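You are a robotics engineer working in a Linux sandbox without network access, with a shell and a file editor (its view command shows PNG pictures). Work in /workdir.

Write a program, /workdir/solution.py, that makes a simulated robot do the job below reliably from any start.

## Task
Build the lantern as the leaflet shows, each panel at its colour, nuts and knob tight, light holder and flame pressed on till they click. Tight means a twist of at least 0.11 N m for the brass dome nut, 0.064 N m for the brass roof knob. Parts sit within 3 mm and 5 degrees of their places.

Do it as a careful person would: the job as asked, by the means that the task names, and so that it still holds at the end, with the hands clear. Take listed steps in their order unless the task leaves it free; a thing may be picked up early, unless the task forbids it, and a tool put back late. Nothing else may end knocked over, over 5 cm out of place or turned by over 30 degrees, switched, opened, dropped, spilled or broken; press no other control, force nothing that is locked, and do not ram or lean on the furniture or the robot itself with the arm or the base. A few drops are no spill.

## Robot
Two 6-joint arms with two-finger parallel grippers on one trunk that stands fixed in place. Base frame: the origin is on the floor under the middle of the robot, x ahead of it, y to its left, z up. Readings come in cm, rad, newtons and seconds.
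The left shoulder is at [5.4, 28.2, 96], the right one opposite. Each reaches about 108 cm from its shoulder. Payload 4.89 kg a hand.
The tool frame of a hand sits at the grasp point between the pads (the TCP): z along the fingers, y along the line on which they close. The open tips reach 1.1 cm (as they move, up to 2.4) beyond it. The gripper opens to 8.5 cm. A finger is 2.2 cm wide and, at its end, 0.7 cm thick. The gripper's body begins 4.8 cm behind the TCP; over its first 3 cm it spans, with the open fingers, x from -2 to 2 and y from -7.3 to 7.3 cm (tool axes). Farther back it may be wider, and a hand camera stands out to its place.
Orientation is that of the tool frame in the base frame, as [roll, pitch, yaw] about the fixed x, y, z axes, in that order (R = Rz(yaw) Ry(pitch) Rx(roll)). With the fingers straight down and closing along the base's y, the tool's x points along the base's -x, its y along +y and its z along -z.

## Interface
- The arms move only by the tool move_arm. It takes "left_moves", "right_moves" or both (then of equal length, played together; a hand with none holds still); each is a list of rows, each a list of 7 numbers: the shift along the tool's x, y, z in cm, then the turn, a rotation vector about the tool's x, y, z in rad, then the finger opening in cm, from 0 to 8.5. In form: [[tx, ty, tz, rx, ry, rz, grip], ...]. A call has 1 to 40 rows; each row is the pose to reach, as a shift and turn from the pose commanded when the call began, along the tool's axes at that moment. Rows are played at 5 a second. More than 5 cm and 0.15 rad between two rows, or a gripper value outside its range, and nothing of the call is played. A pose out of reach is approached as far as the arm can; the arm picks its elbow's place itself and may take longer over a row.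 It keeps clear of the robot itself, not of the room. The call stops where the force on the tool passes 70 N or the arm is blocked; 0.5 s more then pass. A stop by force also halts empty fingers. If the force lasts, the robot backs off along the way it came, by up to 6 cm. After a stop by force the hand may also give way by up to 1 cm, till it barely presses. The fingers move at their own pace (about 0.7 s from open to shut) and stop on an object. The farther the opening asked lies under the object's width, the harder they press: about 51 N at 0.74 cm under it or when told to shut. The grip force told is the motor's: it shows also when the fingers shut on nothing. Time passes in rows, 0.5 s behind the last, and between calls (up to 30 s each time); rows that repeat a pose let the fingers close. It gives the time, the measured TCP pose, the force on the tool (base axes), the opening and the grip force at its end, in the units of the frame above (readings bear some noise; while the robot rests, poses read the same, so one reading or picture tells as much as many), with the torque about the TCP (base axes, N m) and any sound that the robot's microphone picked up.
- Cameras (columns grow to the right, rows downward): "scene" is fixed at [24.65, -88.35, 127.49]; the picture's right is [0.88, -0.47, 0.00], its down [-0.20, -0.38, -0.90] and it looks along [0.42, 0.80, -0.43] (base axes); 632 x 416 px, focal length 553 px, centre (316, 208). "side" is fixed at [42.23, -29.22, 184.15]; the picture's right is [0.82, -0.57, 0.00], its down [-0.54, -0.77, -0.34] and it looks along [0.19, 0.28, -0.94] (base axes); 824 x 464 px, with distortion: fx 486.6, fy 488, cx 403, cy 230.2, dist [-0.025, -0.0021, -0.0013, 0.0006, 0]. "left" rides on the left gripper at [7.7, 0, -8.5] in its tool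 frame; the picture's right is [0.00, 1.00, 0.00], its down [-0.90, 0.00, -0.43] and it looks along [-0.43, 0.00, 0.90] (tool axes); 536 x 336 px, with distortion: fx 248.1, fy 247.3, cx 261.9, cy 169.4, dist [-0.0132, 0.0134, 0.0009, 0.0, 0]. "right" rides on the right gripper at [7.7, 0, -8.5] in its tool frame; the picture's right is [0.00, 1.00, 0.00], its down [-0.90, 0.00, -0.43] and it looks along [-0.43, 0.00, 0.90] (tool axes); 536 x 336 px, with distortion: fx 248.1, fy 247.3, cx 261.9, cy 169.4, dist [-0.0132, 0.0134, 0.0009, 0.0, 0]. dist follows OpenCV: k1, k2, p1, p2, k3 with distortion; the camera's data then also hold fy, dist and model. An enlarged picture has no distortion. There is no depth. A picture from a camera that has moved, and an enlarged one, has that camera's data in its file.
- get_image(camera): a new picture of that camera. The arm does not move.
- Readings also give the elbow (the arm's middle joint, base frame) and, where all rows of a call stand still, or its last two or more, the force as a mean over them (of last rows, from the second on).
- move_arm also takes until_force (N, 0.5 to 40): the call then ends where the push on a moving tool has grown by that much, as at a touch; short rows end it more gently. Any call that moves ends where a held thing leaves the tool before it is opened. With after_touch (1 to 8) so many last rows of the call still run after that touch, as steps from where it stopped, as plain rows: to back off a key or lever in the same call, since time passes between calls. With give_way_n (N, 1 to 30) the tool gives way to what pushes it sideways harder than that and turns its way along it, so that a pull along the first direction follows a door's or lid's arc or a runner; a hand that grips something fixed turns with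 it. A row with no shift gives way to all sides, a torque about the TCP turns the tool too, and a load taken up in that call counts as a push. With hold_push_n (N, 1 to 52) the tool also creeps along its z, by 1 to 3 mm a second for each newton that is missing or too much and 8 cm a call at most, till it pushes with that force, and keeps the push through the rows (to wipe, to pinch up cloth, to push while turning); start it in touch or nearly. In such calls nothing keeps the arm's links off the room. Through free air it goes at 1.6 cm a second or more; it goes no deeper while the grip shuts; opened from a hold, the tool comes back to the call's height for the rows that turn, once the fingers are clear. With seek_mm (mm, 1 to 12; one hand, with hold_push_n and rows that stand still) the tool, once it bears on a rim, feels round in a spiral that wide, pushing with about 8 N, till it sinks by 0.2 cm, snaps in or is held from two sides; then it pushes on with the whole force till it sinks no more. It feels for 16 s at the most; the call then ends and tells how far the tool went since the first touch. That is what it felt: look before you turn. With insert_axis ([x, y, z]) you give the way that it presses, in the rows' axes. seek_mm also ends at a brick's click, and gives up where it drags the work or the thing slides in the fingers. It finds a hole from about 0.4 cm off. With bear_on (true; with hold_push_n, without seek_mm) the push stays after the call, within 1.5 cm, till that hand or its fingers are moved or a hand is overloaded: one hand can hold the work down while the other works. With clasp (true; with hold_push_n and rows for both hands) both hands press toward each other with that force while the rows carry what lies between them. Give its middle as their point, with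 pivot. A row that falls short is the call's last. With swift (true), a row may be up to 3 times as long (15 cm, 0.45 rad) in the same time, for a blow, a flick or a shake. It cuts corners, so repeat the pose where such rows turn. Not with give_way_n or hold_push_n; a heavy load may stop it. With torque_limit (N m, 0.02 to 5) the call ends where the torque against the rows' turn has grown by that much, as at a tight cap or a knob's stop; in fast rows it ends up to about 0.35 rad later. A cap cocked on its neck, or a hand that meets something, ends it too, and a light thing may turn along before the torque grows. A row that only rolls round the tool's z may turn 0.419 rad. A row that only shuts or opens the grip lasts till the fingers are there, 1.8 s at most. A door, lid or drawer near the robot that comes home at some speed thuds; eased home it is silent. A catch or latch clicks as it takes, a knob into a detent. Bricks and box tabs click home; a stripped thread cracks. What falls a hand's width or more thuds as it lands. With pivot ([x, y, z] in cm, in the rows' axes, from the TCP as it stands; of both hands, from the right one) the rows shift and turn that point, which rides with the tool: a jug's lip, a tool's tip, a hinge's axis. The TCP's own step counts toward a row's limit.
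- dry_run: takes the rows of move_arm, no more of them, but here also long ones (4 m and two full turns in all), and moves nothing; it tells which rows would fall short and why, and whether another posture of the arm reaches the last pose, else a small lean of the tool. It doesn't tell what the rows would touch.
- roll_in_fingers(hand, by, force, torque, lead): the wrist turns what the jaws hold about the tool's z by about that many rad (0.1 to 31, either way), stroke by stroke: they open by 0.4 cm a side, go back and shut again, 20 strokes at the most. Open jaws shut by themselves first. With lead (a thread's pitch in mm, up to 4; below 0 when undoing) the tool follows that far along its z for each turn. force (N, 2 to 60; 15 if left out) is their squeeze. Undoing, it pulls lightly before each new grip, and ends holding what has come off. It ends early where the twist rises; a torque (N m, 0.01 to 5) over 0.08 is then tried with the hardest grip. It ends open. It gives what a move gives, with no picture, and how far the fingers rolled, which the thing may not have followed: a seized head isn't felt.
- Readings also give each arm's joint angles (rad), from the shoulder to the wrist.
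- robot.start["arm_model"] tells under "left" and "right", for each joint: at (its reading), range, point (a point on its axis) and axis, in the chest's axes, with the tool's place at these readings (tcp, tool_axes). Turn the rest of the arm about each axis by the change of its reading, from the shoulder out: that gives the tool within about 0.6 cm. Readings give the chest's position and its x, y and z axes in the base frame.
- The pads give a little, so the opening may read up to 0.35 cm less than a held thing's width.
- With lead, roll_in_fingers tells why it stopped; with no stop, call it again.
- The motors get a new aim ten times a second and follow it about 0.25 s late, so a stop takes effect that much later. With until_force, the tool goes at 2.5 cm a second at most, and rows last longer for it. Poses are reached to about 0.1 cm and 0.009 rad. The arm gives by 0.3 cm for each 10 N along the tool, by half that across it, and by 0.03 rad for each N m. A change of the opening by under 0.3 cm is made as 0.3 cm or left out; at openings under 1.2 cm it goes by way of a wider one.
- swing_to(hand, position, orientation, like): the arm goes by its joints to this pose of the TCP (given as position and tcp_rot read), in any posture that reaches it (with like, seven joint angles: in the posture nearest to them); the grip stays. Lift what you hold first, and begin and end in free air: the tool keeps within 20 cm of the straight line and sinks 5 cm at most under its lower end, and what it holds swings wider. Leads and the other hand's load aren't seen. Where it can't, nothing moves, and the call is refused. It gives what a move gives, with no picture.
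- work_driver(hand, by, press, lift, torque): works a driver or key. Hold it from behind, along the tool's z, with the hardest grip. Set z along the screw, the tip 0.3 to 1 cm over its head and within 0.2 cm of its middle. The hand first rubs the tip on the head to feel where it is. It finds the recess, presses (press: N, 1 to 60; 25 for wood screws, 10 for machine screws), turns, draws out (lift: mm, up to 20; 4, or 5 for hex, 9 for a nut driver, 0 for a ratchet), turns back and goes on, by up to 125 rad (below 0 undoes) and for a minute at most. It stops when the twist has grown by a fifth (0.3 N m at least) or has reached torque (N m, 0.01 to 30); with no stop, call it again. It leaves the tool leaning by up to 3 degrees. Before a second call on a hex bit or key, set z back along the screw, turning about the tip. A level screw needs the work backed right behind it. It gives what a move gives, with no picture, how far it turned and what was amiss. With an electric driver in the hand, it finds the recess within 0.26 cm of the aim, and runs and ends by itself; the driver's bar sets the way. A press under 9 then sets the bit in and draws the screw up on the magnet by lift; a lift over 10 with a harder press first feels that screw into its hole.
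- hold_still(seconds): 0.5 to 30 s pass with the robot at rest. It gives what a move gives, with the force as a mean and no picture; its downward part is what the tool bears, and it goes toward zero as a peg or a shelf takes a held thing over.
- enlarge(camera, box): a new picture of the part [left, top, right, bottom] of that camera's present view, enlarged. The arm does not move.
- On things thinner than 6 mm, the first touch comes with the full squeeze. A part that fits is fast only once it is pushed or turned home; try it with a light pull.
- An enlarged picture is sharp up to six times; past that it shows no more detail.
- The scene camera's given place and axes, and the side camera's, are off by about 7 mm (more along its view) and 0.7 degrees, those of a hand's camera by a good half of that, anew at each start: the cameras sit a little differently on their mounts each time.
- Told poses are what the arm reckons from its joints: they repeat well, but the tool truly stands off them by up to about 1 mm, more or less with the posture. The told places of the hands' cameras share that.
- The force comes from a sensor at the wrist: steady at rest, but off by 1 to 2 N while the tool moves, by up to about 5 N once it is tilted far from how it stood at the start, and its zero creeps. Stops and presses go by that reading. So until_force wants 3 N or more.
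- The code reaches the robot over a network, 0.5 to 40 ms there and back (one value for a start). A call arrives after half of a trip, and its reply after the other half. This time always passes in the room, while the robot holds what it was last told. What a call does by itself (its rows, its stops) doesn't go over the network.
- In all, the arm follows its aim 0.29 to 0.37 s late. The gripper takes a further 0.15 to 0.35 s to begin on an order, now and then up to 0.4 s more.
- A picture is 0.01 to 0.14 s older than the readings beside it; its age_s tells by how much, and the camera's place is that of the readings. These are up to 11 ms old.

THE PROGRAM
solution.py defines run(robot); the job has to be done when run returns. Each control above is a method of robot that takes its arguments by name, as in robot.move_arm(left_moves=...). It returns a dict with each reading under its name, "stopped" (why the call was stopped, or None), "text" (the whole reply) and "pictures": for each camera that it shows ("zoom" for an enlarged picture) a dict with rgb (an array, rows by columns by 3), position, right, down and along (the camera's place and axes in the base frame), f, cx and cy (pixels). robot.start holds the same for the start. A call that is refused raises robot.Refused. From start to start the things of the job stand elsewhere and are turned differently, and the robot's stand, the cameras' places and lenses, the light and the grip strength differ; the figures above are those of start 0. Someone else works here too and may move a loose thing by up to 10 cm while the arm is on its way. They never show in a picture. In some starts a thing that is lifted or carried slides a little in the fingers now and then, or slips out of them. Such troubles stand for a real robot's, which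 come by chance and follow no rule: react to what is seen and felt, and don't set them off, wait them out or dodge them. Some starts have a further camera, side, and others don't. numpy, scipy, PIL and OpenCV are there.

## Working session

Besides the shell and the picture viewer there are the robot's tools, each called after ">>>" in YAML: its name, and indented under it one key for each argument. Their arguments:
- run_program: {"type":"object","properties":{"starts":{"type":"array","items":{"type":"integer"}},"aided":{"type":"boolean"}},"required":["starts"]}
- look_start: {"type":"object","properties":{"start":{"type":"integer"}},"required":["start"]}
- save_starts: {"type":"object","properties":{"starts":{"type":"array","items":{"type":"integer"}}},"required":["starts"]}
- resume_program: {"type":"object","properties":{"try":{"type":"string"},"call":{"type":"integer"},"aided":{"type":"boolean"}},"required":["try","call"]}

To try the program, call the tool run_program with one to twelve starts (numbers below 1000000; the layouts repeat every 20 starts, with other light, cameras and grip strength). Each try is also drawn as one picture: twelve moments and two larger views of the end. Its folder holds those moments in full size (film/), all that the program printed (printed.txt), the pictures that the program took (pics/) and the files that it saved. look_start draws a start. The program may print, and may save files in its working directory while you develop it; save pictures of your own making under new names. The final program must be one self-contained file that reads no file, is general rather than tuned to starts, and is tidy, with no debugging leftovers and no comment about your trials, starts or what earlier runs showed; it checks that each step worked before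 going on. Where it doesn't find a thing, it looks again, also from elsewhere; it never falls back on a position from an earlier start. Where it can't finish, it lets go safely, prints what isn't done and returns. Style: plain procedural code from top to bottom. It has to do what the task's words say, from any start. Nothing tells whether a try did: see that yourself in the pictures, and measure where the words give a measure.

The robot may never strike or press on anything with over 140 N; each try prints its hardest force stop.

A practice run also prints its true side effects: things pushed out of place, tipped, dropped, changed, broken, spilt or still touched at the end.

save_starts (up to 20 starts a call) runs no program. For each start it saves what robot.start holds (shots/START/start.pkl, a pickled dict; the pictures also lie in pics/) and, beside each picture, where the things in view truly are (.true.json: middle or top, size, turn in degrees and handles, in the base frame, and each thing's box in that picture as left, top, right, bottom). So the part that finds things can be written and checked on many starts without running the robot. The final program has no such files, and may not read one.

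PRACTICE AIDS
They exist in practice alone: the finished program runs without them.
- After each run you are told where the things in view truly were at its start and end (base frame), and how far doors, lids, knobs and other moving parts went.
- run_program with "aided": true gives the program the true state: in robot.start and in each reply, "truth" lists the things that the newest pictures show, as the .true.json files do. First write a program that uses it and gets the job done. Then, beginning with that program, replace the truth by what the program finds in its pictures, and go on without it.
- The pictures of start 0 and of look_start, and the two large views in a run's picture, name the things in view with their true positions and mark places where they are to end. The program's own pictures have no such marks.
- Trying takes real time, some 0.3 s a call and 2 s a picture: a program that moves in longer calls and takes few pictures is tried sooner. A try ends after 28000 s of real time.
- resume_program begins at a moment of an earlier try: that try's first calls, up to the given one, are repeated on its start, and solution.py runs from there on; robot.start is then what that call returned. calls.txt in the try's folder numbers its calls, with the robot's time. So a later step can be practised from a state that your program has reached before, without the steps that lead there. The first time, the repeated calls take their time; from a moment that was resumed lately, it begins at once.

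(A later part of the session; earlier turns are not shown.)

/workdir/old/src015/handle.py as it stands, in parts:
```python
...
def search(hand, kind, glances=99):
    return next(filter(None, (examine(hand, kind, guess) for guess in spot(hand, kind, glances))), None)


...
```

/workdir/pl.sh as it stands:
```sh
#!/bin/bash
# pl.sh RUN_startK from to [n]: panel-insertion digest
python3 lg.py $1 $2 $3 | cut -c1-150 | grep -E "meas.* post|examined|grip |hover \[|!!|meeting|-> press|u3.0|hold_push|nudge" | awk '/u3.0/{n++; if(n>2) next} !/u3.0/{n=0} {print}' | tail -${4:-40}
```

```bash
cd /workdir && ./pl.sh 021_start47 1368 1420 | grep meas | head -4; ./pl.sh 021_start47 1530 1550 | grep meas;  ./pl.sh 021_start47 1795 2058 40 | grep -v put_panel; grep -E "^1(08[89]|09[0-9]|10[0-9]|11[0-9]) " runs/021_start45/res.txt | cut -c1-150 | tail -22 | head -14; python3 lg.py 021_start45 1089 1120 | grep "meas.*green" | cut -c1-120; python3 lg.py 021_start45 1359 1390 | grep "meas.*green" | cut -c1-120
```

```text
1385 2783.7 meas #422 post n2 sh 0.22 [74.98 -14.38 75.67] yaw 28.4 tilt 0.0 TRUE [75.4, -14.9] z75.8 y-75.0 t0
1385 2783.7 meas #423 post n2 sh 0.14 [85.01 -12.26 75.72] yaw -81.0 tilt 0.0 TRUE [85.0, -12.4] z75.8 y-161.0 t0
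1394 2799.0 meas #424 post n2 sh 0.13 [74.93 -14.06 75.68] yaw 13.8 tilt 0.0 TRUE [75.4, -14.9] z75.8 y-75.0 t0
1394 2799.0 meas #425 post n2 sh 0.18 [84.56 -11.49 75.92] yaw -68.3 tilt 0.1 TRUE [85.0, -12.4] z75.8 y-161.0 t0
1540 3019.9 meas #433 post n2 sh 0.23 [75.13 -14.11 75.76] yaw 14.0 tilt 0.0 TRUE [75.4, -15.0] z75.8 y-75.0 t0
1540 3019.9 meas #434 post n2 sh 0.11 [85.03 -12. 75.73] yaw -83.9 tilt 0.1 TRUE [85.0, -12.4] z75.8 y-161.0 t0
1795 3418.7 !! INJECTED drop of green at [69.46 25.35 87.88]
1795 3418.7 !! take the green slipped out of the fingers
1812 3441.5 meas #455 post n2 sh 0.52 [87.51 -22.02 75.72] yaw -166.2 tilt 0.1 TRUE [87.5, -22.0] z75.8 y105.0 t0
1812 3441.5 meas #456 post n2 sh 0.27 [77.55 -24.07 75.53] yaw 110.8 tilt 0.0 TRUE [77.9, -24.6] z75.8 y105.0 t180
1819 3466.2 examined green q 1.45 [68.43 24.88 74.42] yaw 179.7 tilt 4.3
1819 3466.2 grip right [69.08 24.96 84.68] z [-0.06 0.33 -0.94] x [0.03 0.94 0.33] w 0.3 1.7
1825 3482.6 move r {u3.0} [69.16 25.13 84.64] F [0.2 -0.1 0.6] w 1.68 | 
1835 3502.5 -> hover [81.97 -23.1 98.26] yaw -169.5 tilt 162.9
1840 3508.6 move r {u3.0} [82.01 -23.05 98.07] F [1.1 0.2 0.9] w 0.29 | s5 TOUCH
1842 3511.5 move r {u3.0} [82. -23.03 98.18] F [0.7 0.2 1.1] w 0.29 | s4 TOUCH
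1938 3628.2 !! enter the green does not go in
1949 3642.4 meas #464 post n2 sh 0.18 [87.31 -21.2 75.76] yaw -165.2 tilt 0.0 TRUE [87.5, -22.0] z75.8 y104.0 t0
1949 3642.4 meas #465 post n2 sh 0.20 [77.55 -24.01 75.72] yaw 114.0 tilt 0.0 TRUE [77.9, -24.6] z75.8 y105.0 t180
1955 3651.6 -> hover [83.05 -22.43 98.47] yaw 14.7 tilt 162.9
1957 3654.8 move r {u3.0} [83.14 -22.4 98.1] F [0. -0.5 2.8] w 0.29 | s6 TOUCH
1959 3658.1 move r {u3.0} [83.1 -22.44 98.13] F [0.2 -0.4 2.7] w 0.29 | s7 TOUCH
2043 3771.6 !! enter the green does not go in
2054 3785.7 meas #467 post n2 sh 0.15 [87.27 -21.2 75.82] yaw -165.2 tilt 0.0 TRUE [87.5, -22.0] z75.8 y104.0 t0
2054 3785.7 meas #468 post n2 sh 0.21 [77.51 -23.94 75.71] yaw 113.7 tilt 0.0 TRUE [77.9, -24.6] z75.8 y105.0 t180
2054 3785.7 meeting [76.02 -0.94 95.05] takes [-0. -0.3 -0.96] gives [0.49 0.74 -0.46] tips [-0. -2.01 5.5] views 1
2058 3800.6 !! TIME UP
1095 r n23 move [19.12 15.81 -5.05] err mm [ 0.39 -0.36 -0.01] rot mrad [ 1.  6. -3.] F [-0.5  1.4  0.7] w 2.39 0N 
1096 r n3  move [ 1.66  1.37 -0.44] err mm [ 0.16  0.49 -0.12] rot mrad [ 1. -2. -1.] F [-0.3  0.9  1. ] w 2.39 0N 
1097 r n20 move [0.   9.78 0.  ] err mm [ 0.36 -0.69  0.18] rot mrad [ 3. -2.  3.] F [-0.6  1.2  0.7] w 2.39 0N 
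1098 r n20 move [0.   9.78 0.  ] err mm [-0.14  0.04 -0.02] rot mrad [-3. -2.  2.] F [-0.6  1.2  0.5] w 2.39 0N 
1099 r n6  move [0.   2.44 0.  ] err mm [0.46 0.09 0.98] rot mrad [ 2.  3. -0.] F [-0.1  1.4  0.9] w 2.39 0N 
1100 r n13 move [0. 0. 0.] err mm [ 0.36 -0.11  0.88] rot mrad [ 4.  3. -4.] F [-0.2  2.2  1.1] w 2.39 0N 
1102 r n13 move [0. 0. 0.] err mm [0.76 0.09 0.68] rot mrad [ 2. -0.  0.] F [0.  1.3 0.4] w 2.39 0N 
1104 r n2  move [ 0.13  0.44 -1.  ] err mm [ 0.29 -0.08  0.67] rot mrad [ 4.  2. -1.] F [0.  1.3 0.8] w 2.39 0N 
1105 r n19 move [-0.07  1.46 -5.3 ] err mm [0.68 0.02 0.39] rot mrad [ 4.  2. -1.] F [-0.1  1.3  0.8] w 2.39 0N {'until_force': 4.0}
1106 r n3  move [0. 0. 0.] err mm [ 0.68 -0.08  0.39] rot mrad [4. 2. 3.] F [-0.6  1.5  1. ] w 0.32 32N 
1107 l n3  move [0. 0. 0.] err mm [-0.5  -0.36  0.9 ] rot mrad [ 0.  9. -1.] F [ 0.4  1.2 -3. ] w 8.64 0N 
1108 r n17 move [ 0.1  -2.12  7.71] err mm [ -1.12  16.75 -60.34] rot mrad [ 3. -0. -1.] F [-1.6  0.6  2.6] w 0.29 32N {'until_force': 30.0}
1109 l n4  move [0.46 9.14 4.02] err mm [-0.92 -3.49 11.76] rot mrad [-15.   3.  -5.] F [ 0.3  1.4 -2.4] w 8.51 0N 
1110 l n2  move [ 0.09  0.35 -1.18] err mm [ 0.08  0.41 -0.34] rot mrad [-15.   3.  -5.] F [ 0.   1.3 -2.4] w 8.51 0N 
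1103 2368.0 meas #378 green n2 sh 0.76 [70.71 -5.2 86.31] yaw -88.0 tilt 15.4 TRUE [70.8, -6.9] z86.8 y3.0 t164
1103 2368.0 meas #379 green n2 sh 0.70 [70.82 -4.66 85.36] yaw -88.1 tilt 16.3 TRUE [70.8, -6.9] z86.8 y3.0 t164
1103 2368.0 meas #380 green n2 sh 0.31 [70.17 -4.06 84.4] yaw -93.8 tilt 23.0 TRUE [70.8, -6.9] z86.8 y3.0 t164
1103 2368.0 meas #381 green n2 sh 0.33 [70.22 -4.08 83.64] yaw -94.9 tilt 21.7 TRUE [70.8, -6.9] z86.8 y3.0 t164
1369 2761.4 meas #388 green n2 sh 0.95 [73.78 -1.47 88.35] yaw 149.8 tilt 59.9 TRUE [70.7, -6.7] z85.1 y-120.0 t120
1369 2761.4 meas #389 green n2 sh 0.94 [73.78 -1.47 88.34] yaw 149.8 tilt 59.9 TRUE [70.7, -6.7] z85.1 y-120.0 t120
1369 2761.4 meas #390 green n2 sh 0.94 [73.78 -1.47 88.34] yaw 149.9 tilt 59.9 TRUE [70.7, -6.7] z85.1 y-120.0 t120
1369 2761.4 meas #391 green n2 sh 0.51 [73.29 -2.22 85.37] yaw 150.2 tilt 60.1 TRUE [70.7, -6.7] z85.1 y-120.0 t120
1384 2795.8 meas #392 green n2 sh 0.77 [70.97 -6.86 85.48] yaw -150.6 tilt 1.4 TRUE [70.8, -6.7] z86.8 y-60.0 t179
1384 2795.8 meas #393 green n2 sh 0.77 [70.98 -6.86 85.47] yaw -150.7 tilt 1.4 TRUE [70.8, -6.7] z86.8 y-60.0 t179
1384 2795.8 meas #394 green n2 sh 0.43 [71.61 -6.88 83.82] yaw -150.7 tilt 4.3 TRUE [70.8, -6.7] z86.8 y-60.0 t179
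1384 2795.8 meas #395 green n2 sh 0.51 [72.12 -6.89 82.46] yaw -150.7 tilt 6.9 TRUE [70.8, -6.7] z86.8 y-60.0 t179
```

```bash
cd /workdir && grep "meas.* base n2" runs/021_start47/log.txt | cut -c1-120 | sed -n '8,22p'; python3 - <<'E'
import re,glob,collections,numpy as np
D=collections.defaultdict(list); B=collections.defaultdict(list)
for d in sorted(glob.glob('runs/019_*')+glob.glob('runs/02*_*')):
    log=open(d+'/log.txt').read().split('\n')
    for i,l in enumerate(log):
        m=re.search(r'meas #\d+ (\w+) n2 sh ([\d.]+)',l)
        if m and i+1<len(log) and 'is_there 1' in log[i+1]: D[m.group(1)].append(float(m.group(2)))
        if m and i+1<len(log) and '-> find_lantern' in log[i+1]:
            B[m.group(1)].append(float(m.group(2)))
for k,v in list(D.items())+list(B.items()): print(k,len(v),np.percentile(v,[0,3,10,25,50,90]).round(2))
E
```

```text
 810 1585.5   meas #302 base n2 sh 0.91 [ 80.48 -17.29  74.11] yaw 11.4 tilt 0.4 TRUE [80.5, -17.3] z74.0 y-79.0 t0 ag 0
 810 1585.5   meas #303 base n2 sh 0.90 [ 80.48 -17.29  74.11] yaw 11.4 tilt 0.6 TRUE [80.5, -17.3] z74.0 y-79.0 t0 ag 0
 815 1599.0   meas #304 base n2 sh 0.84 [ 80.5  -17.31  74.05] yaw 11.4 tilt 0.1 TRUE [80.5, -17.3] z74.0 y-79.0 t0
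 863 1704.6   meas #315 base n2 sh 0.50 [ 80.68 -17.35  74.06] yaw 16.1 tilt 0.1 TRUE [80.9, -18.1] z74.0 y-73.0 t0
 907 1801.2   meas #324 base n2 sh 0.49 [ 80.88 -17.23  74.07] yaw 15.0 tilt 0.0 TRUE [81.1, -18.0] z74.0 y-75.0 t0
 961 1912.6   meas #335 base n2 sh 0.53 [ 81.04 -17.44  74.05] yaw 16.2 tilt 0.1 TRUE [81.3, -18.2] z74.0 y-74.0 t0
1007 2010.8   meas #344 base n2 sh 0.52 [ 81.02 -17.44  74.04] yaw 16.2 tilt 0.0 TRUE [81.3, -18.2] z74.0 y-74.0 t0
1075 2131.2   meas #359 base n2 sh 0.52 [ 81.03 -17.43  74.03] yaw 16.2 tilt 0.1 TRUE [81.3, -18.2] z74.0 y-74.0 t0
1126 2239.5   meas #370 base n2 sh 0.49 [ 81.22 -17.77  74.04] yaw 15.0 tilt 0.1 TRUE [81.4, -18.5] z74.0 y-75.0 t0
1171 2339.1   meas #379 base n2 sh 0.52 [ 81.22 -17.75  74.04] yaw 14.8 tilt 0.1 TRUE [81.4, -18.5] z74.0 y-75.0 t0
1216 2440.8   meas #388 base n2 sh 0.51 [ 81.24 -17.72  74.04] yaw 14.7 tilt 0.1 TRUE [81.5, -18.5] z74.0 y-75.0 t0
1261 2539.5   meas #397 base n2 sh 0.51 [ 81.24 -17.73  74.02] yaw 14.7 tilt 0.0 TRUE [81.5, -18.5] z74.0 y-75.0 t0
1306 2637.0   meas #406 base n2 sh 0.54 [ 81.23 -17.73  74.03] yaw 14.7 tilt 0.0 TRUE [81.5, -18.5] z74.0 y-75.0 t0
1378 2776.1   meas #421 base n2 sh 0.53 [ 81.23 -17.74  74.04] yaw 14.7 tilt 0.1 TRUE [81.5, -18.5] z74.0 y-75.0 t0
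1805 3434.0   meas #454 base n2 sh 0.52 [ 81.24 -17.74  74.05] yaw 14.7 tilt 0.0 TRUE [81.5, -18.5] z74.0 y-75.0 t0
holder 28 [0.56 0.58 0.63 0.65 0.68 0.71]
light 25 [0.3  0.44 0.53 0.63 0.68 0.73]
flame 23 [0.47 0.54 0.62 0.71 0.77 0.83]
post 99 [0.37 0.45 0.48 0.51 0.58 0.76]
frame 11 [0.52 0.53 0.54 0.57 0.59 0.63]
nut 37 [0.5  0.51 0.58 0.63 0.77 0.87]
roof 9 [0.6  0.64 0.72 0.83 0.98 1.  ]
knob 6 [0.57 0.58 0.6  0.64 0.72 0.81]
pink 2 [0.65 0.65 0.66 0.66 0.68 0.7 ]
blue 2 [0.38 0.38 0.39 0.4  0.41 0.43]
base 219 [0.49 0.52 0.79 0.82 0.84 0.89]
top 86 [0.58 0.66 0.68 0.75 0.78 0.86]
```

```bash
cd /workdir
for s in 35 37 38 44 45 47; do grep -A1 "until_force': 30" runs/021_start$s/res.txt | grep -v "^--" | sed "s/^/$s /" | cut -c1-135; done; for a in "35 1074 1172" "37 860 951" "37 984 1087" "38 1053 1145" "38 1227 1342" "38 1676 1729" "44 1391 1453"; do set -- $a; python3 lg.py 021_start$1 $2 $3 | grep -E "u3.0|hover \[" | awk -v s=$1 '/hover/{h=1;next} h&&/u3.0/{n++} END{print s, "pecks",n}'; done
```

```text
35 1102 r n17 move [-0.03 -2.35  7.65] err mm [ -0.59  18.46 -62.67] rot mrad [-0.  0. 10.] F [-3.8 -1.8  1.6] w 0.30 41N {'until_force
35 1103 l n4  move [-5.08  8.22  2.57] err mm [-1.53 -3.52  8.73] rot mrad [ -2. -12.  -9.] F [-0.6  2.1  0.9] w 8.51 0N 
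37  888 r n17 move [-2.1  -3.32  6.97] err mm [ 0.6  -0.38 -0.3 ] rot mrad [-7.  2. 17.] F [-0.3  0.  -0.3] w 0.28 41N {'until_force': 
37  889 l n4  move [-2.68  8.95  3.57] err mm [0.72 0.46 0.41] rot mrad [-2.  2.  4.] F [-0.8  0.9 -0.4] w 8.53 0N 
37 1010 r n17 move [-5.95 -5.34 -0.16] err mm [-0.75 -0.21  1.09] rot mrad [4. 3. 6.] F [0.  0.4 1.2] w 0.28 40N {'until_force': 30.0}
37 1011 l n4  move [-3.26  7.86  5.25] err mm [ 0.55  0.22 -0.56] rot mrad [-0. -1.  1.] F [-0.7  0.2 -0.6] w 8.53 0N 
38 1080 r n16 move [ 0.09 -4.56  6.57] err mm [ 0.62 -0.66  0.1 ] rot mrad [-0.  6. -0.] F [1.2 0.5 1.6] w 0.29 38N {'until_force': 30.
38 1081 l n4  move [-2.84  7.91  5.42] err mm [ 0.42 -0.38 -0.13] rot mrad [3. 2. 3.] F [-2.3 -0.5 -3.3] w 8.52 0N 
38 1253 r n16 move [-1.87 -5.16  5.82] err mm [0.48 1.12 0.57] rot mrad [4. 0. 2.] F [0.9 0.6 1.1] w 0.29 37N {'until_force': 30.0}
38 1254 l n4  move [-3.4   8.52  3.97] err mm [ 0.45 -0.05 -0.25] rot mrad [ 1. -3.  5.] F [-2.7 -0.5 -3.2] w 8.52 0N 
38 1704 r n16 move [ 0.08 -2.56  7.58] err mm [ 0.05 -0.12 -0.05] rot mrad [ 3. -3.  7.] F [0.3 0.5 0.5] w 0.29 38N {'until_force': 30.
38 1705 l n4  move [-1.18  8.62  4.93] err mm [ 0.1  -0.81  0.11] rot mrad [5. 1. 5.] F [-2.3  0.3 -3.4] w 8.52 0N 
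44 1423 r n17 move [-0.06 -4.33  6.72] err mm [ -0.66  28.42 -43.22] rot mrad [ 5. 11. -3.] F [-2.7 -0.9  0.8] w 0.28 36N {'until_force
44 1424 l n4  move [-4.87  7.35  4.72] err mm [-2.35 -2.65  4.44] rot mrad [-13. -15.  -7.] F [ 1.5  0.8 -4.1] w 8.53 0N 
45 1108 r n17 move [ 0.1  -2.12  7.71] err mm [ -1.12  16.75 -60.34] rot mrad [ 3. -0. -1.] F [-1.6  0.6  2.6] w 0.29 32N {'until_force
45 1109 l n4  move [0.46 9.14 4.02] err mm [-0.92 -3.49 11.76] rot mrad [-15.   3.  -5.] F [ 0.3  1.4 -2.4] w 8.51 0N 
35 pecks 2
37 pecks 2
37 pecks 2
38 pecks 2
38 pecks 8
38 pecks 1
44 pecks 1
```

```bash
cd /workdir && wc -l src/*.py && cat src/core.py src/motion.py
```

```text
   98 src/core.py
  165 src/detect.py
  743 src/handle.py
  134 src/motion.py
  102 src/parts.py
  405 src/steps.py
  195 src/vision.py
 1842 total
"""Builds the printed lantern. Lengths are in cm, angles in rad, poses are 4 x 4 matrices in the base frame."""
import cv2
import numpy as np
from scipy.spatial.transform import Rotation

QUARTER = np.pi / 2
UP = np.array([0.0, 0.0, 1.0])
S = {}                                  # the robot, its latest readings and what has been found so far


class Trouble(Exception):
    """A step went wrong; it may be tried again."""


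# ---------------------------------------------------------------- geometry

def vec(*a):
    return np.array(a, float)


def norm(v):
    return float(np.linalg.norm(v))


def unit(v):
    return np.asarray(v, float) / norm(v)


def wrap(a, period=2 * np.pi):
    return (a + period / 2) % period - period / 2


def rot(v):
    return cv2.Rodrigues(np.array(v, float))[0]


def rotvec(R):
    return Rotation.from_matrix(R).as_rotvec()


def rz(a):
    return rot([0, 0, a])


def frame(p=(0, 0, 0), R=np.eye(3)):
    T = np.eye(4)
    T[:3, :3], T[:3, 3] = R, p
    return T


def inv(T):
    return frame(-T[:3, :3].T @ T[:3, 3], T[:3, :3].T)


def apply(T, p):
    return np.asarray(p, float) @ T[:3, :3].T + T[:3, 3]


def bearing(v):
    return float(np.arctan2(v[1], v[0]))


def level(a):
    return vec(np.cos(a), np.sin(a), 0)


def flatten(T):
    return frame(T[:3, 3], rz(bearing(T[:3, 0])))


def raised(T, dz):
    return frame(T[:3, 3] + dz * UP, T[:3, :3])


def at_height(T, z):
    return raised(T, z - T[2, 3])


def shifted(T, x):
    """T moved by x[:3] and turned by x[3:6] about its own origin, in the axes that T is given in."""
    return frame(T[:3, 3] + x[:3], rot(x[3:6]) @ T[:3, :3])


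def down(p, yaw=0.0, lean=0.0):
    """Tool pose with the fingers down and the camera facing along yaw; lean tips the fingers that way."""
    return frame(p, rz(yaw) @ np.diag([-1.0, 1.0, -1.0]) @ rot([0, -lean, 0]))


def box(x, y, z):
    """Corners of a box; each side is a range or a half-width."""
    sides = [s if np.ndim(s) else (-s, s) for s in (x, y, z)]
    return np.array([[a, b, c] for a in sides[0] for b in sides[1] for c in sides[2]], float)


def lathe(profile, at=(0, 0), sides=32):
    """Vertices of a round body from its (radius, height) pairs."""
    a = np.arange(sides) * 2 * np.pi / sides
    return np.concatenate([np.c_[at[0] + r * np.cos(a), at[1] + r * np.sin(a), np.full(sides, z)] for r, z in profile])


# ---------------------------------------------------------------- the arms

OTHER = {'left': 'right', 'right': 'left'}
ARM_SPAN, WRIST_SIDE, WRIST_OFFSET, HAND_LENGTH, ROLL_LIMIT = 81.7, 13.4, 10.0, 24.2, 2.97


def note(reply):
    S['now'] = reply
    S['clicked'] = S['clicked'] or 'snap' in reply['text']
    return reply


def tcp(hand):
    now = S['now']
    return frame(now[hand + '_position'], Rotation.from_euler('xyz', now[hand + '_tcp_rot']).as_matrix())


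def opening(hand):
    return S['now'][hand + '_gripper_width']


def force(hand):
    return vec(*S['now'][hand + '_force'])


def tip_reach(width):
    """How far the fingertips stand beyond the TCP at this opening."""
    return float(np.interp(width, (0, 1.5, 3, 4, 5, 6, 7, 8.5), (2.36, 2.40, 2.31, 2.22, 2.08, 1.87, 1.6, 1.06)))


def finger_shapes(width):
    """Convex pieces, in tool axes, that cover both fingers."""
    tip, y = tip_reach(width), width / 2
    pad = box(1.15, (y, y + 0.9), (tip - 3.9, tip + 0.05))
    link = np.r_[box(1.8, (y, y + 3.0), (tip - 4.5, tip - 3.6)), box(1.9, (0.5, 7.0), (-8, -7))]
    return [piece * (1, side, 1) for piece in (pad, link) for side in (1, -1)]


def posture(hand, T):
    """For a tool pose: the reach that the arm has left, its heading, the wrist's roll, and where its lowest joints are."""
    side = 1 if hand == 'right' else -1
    wrist = T[:3, 3] - HAND_LENGTH * T[:3, 2] - S['shoulder', hand]
    heading = bearing(wrist) - side * np.arcsin(min(1.0, WRIST_SIDE / norm(wrist[:2])))
    across = level(heading + QUARTER)
    axis = np.cross(T[:3, 2], across)
    joint = wrist - WRIST_OFFSET * unit(axis)
    slack = ARM_SPAN - np.hypot(joint @ level(heading), joint[2]) if norm(axis) > 0.35 else -10.0
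    roll = np.arctan2(-axis @ T[:3, 1], -axis @ T[:3, 0])
    return slack, heading, roll, S['shoulder', hand] + [joint, joint - side * WRIST_SIDE * across]


def reachable(hand, *poses, spare=0.3):
    return all(slack > spare and abs(roll) < ROLL_LIMIT for slack, _, roll, _ in (posture(hand, T) for T in poses))


def swing_and_yaw(T):
    axis = np.cross(-UP, T[:3, 2])
    swing = axis * np.arctan2(norm(axis), -T[2, 2]) / max(norm(axis), 1e-9)
    return swing, bearing(-rot(-swing) @ T[:3, 0])


def between(hand, A, B, step, turn):
    """Poses along the straight way from A to B; the wrist rolls the way round that its joint allows."""
    (swing_a, yaw_a), (swing_b, yaw_b) = swing_and_yaw(A), swing_and_yaw(B)
    allowed = sum(posture(hand, B)[1:3]) - sum(posture(hand, A)[1:3])
    spin = allowed + wrap(yaw_b - yaw_a - allowed)
    n = int(np.ceil(max(1.0, norm(B[:3, 3] - A[:3, 3]) / step, (abs(spin) + norm(swing_b - swing_a)) / turn)))
    return [frame(A[:3, 3] + t * (B[:3, 3] - A[:3, 3]),
                  rot(swing_a + t * (swing_b - swing_a)) @ down((0, 0, 0), yaw_a + t * spin)[:3, :3])
            for t in np.arange(1, n + 1) / n]


def play(hand, poses, **options):
    """One move_arm call through these poses. Keeps track of the pose that is commanded afterwards."""
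    start = S['aim', hand]
    steps = [inv(start) @ T for T in poses]
    rows = [[float(x) for x in (*D[:3, 3], *rotvec(D[:3, :3]), S['grip', hand])] for D in steps]
    reply = note(S['robot'].move_arm(**{hand + '_moves': rows}, **options))
    now, aim = tcp(hand), poses[-1]
    way = aim[:3, 3] - start[:3, 3]
    if reply['stopped'] and norm(way) > 1e-3:
        aim = frame(start[:3, 3] + unit(way) * ((now[:3, 3] - start[:3, 3]) @ unit(way)), aim[:3, :3])
    if norm(now[:3, 3] - aim[:3, 3]) > (0.15 if norm(force(hand)) < 2.5 and not options else 0.6):
        aim = frame(now[:3, 3], aim[:3, :3])
    S['aim', hand] = now if norm(rotvec(now[:3, :3].T @ aim[:3, :3])) > 0.04 else aim
    if 'left the tool' in (reply['stopped'] or ''):
        S['aim', hand] = now
        loser = OTHER[hand] if OTHER[hand] + ' hand' in reply['stopped'] else hand
        if S['held', loser]:
            raise Trouble('the %s slipped out of the fingers' % part_with(loser))
        return play(hand, poses[int(np.argmin([norm((T - now)[:3, 3]) for T in poses])):], **options)     # it was only touched
    return reply


def part_with(hand):
    """Notes that the load has left the hand, and where. Returns its name."""
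    kind, H = S['held', hand]
    S['held', hand], S['last'] = None, tcp(hand) @ H
    return kind


def go(hand, *targets, grip=None, step=4.0):
    """Moves through free air, by straight lines, from target to target."""
    if grip is not None:
        S['grip', hand] = grip
    poses = [S['aim', hand]]
    for T in targets:
        poses += between(hand, poses[-1], T, min(step, 2.5) if S['held', hand] else step, 0.14) + [T]
    poses = poses[1:]
    while poses:
        turned = [norm(rotvec(S['aim', hand][:3, :3].T @ T[:3, :3])) > 2.9 for T in poses[:40]]
        n = turned.index(True) if any(turned) else len(turned)
        reply = play(hand, poses[:n])
        if reply['stopped']:
            raise Trouble('the %s hand was stopped on its way: %s' % (hand, reply['stopped']))
        poses = poses[n:]
    if norm(tcp(hand)[:3, 3] - targets[-1][:3, 3]) > 0.5:
        play(hand, between(hand, S['aim', hand], targets[-1], 2.0, 0.14)[:39] + [targets[-1]])
    if norm(tcp(hand)[:3, 3] - targets[-1][:3, 3]) > 1.5:
        raise Trouble('the %s hand did not get where it was sent' % hand)


def begin(robot):
    S.clear()
    S.update(robot=robot, built=[], done=[], things={}, around=[], last=None, failed=[], attempt=0, clicked=False)
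    start = note(robot.start)
    for hand in OTHER:
        S['aim', hand], S['grip', hand], S['held', hand] = tcp(hand), 8.5, None
        S['shoulder', hand] = vec(*start['chest position']) + start['arm_model'][hand]['point'][0]
        S['lens', hand] = as_view(hand, start['pictures'][hand])
        S['mount', hand] = inv(tcp(hand)) @ S['lens', hand]['told']
        S['fix', hand] = np.eye(4)
```

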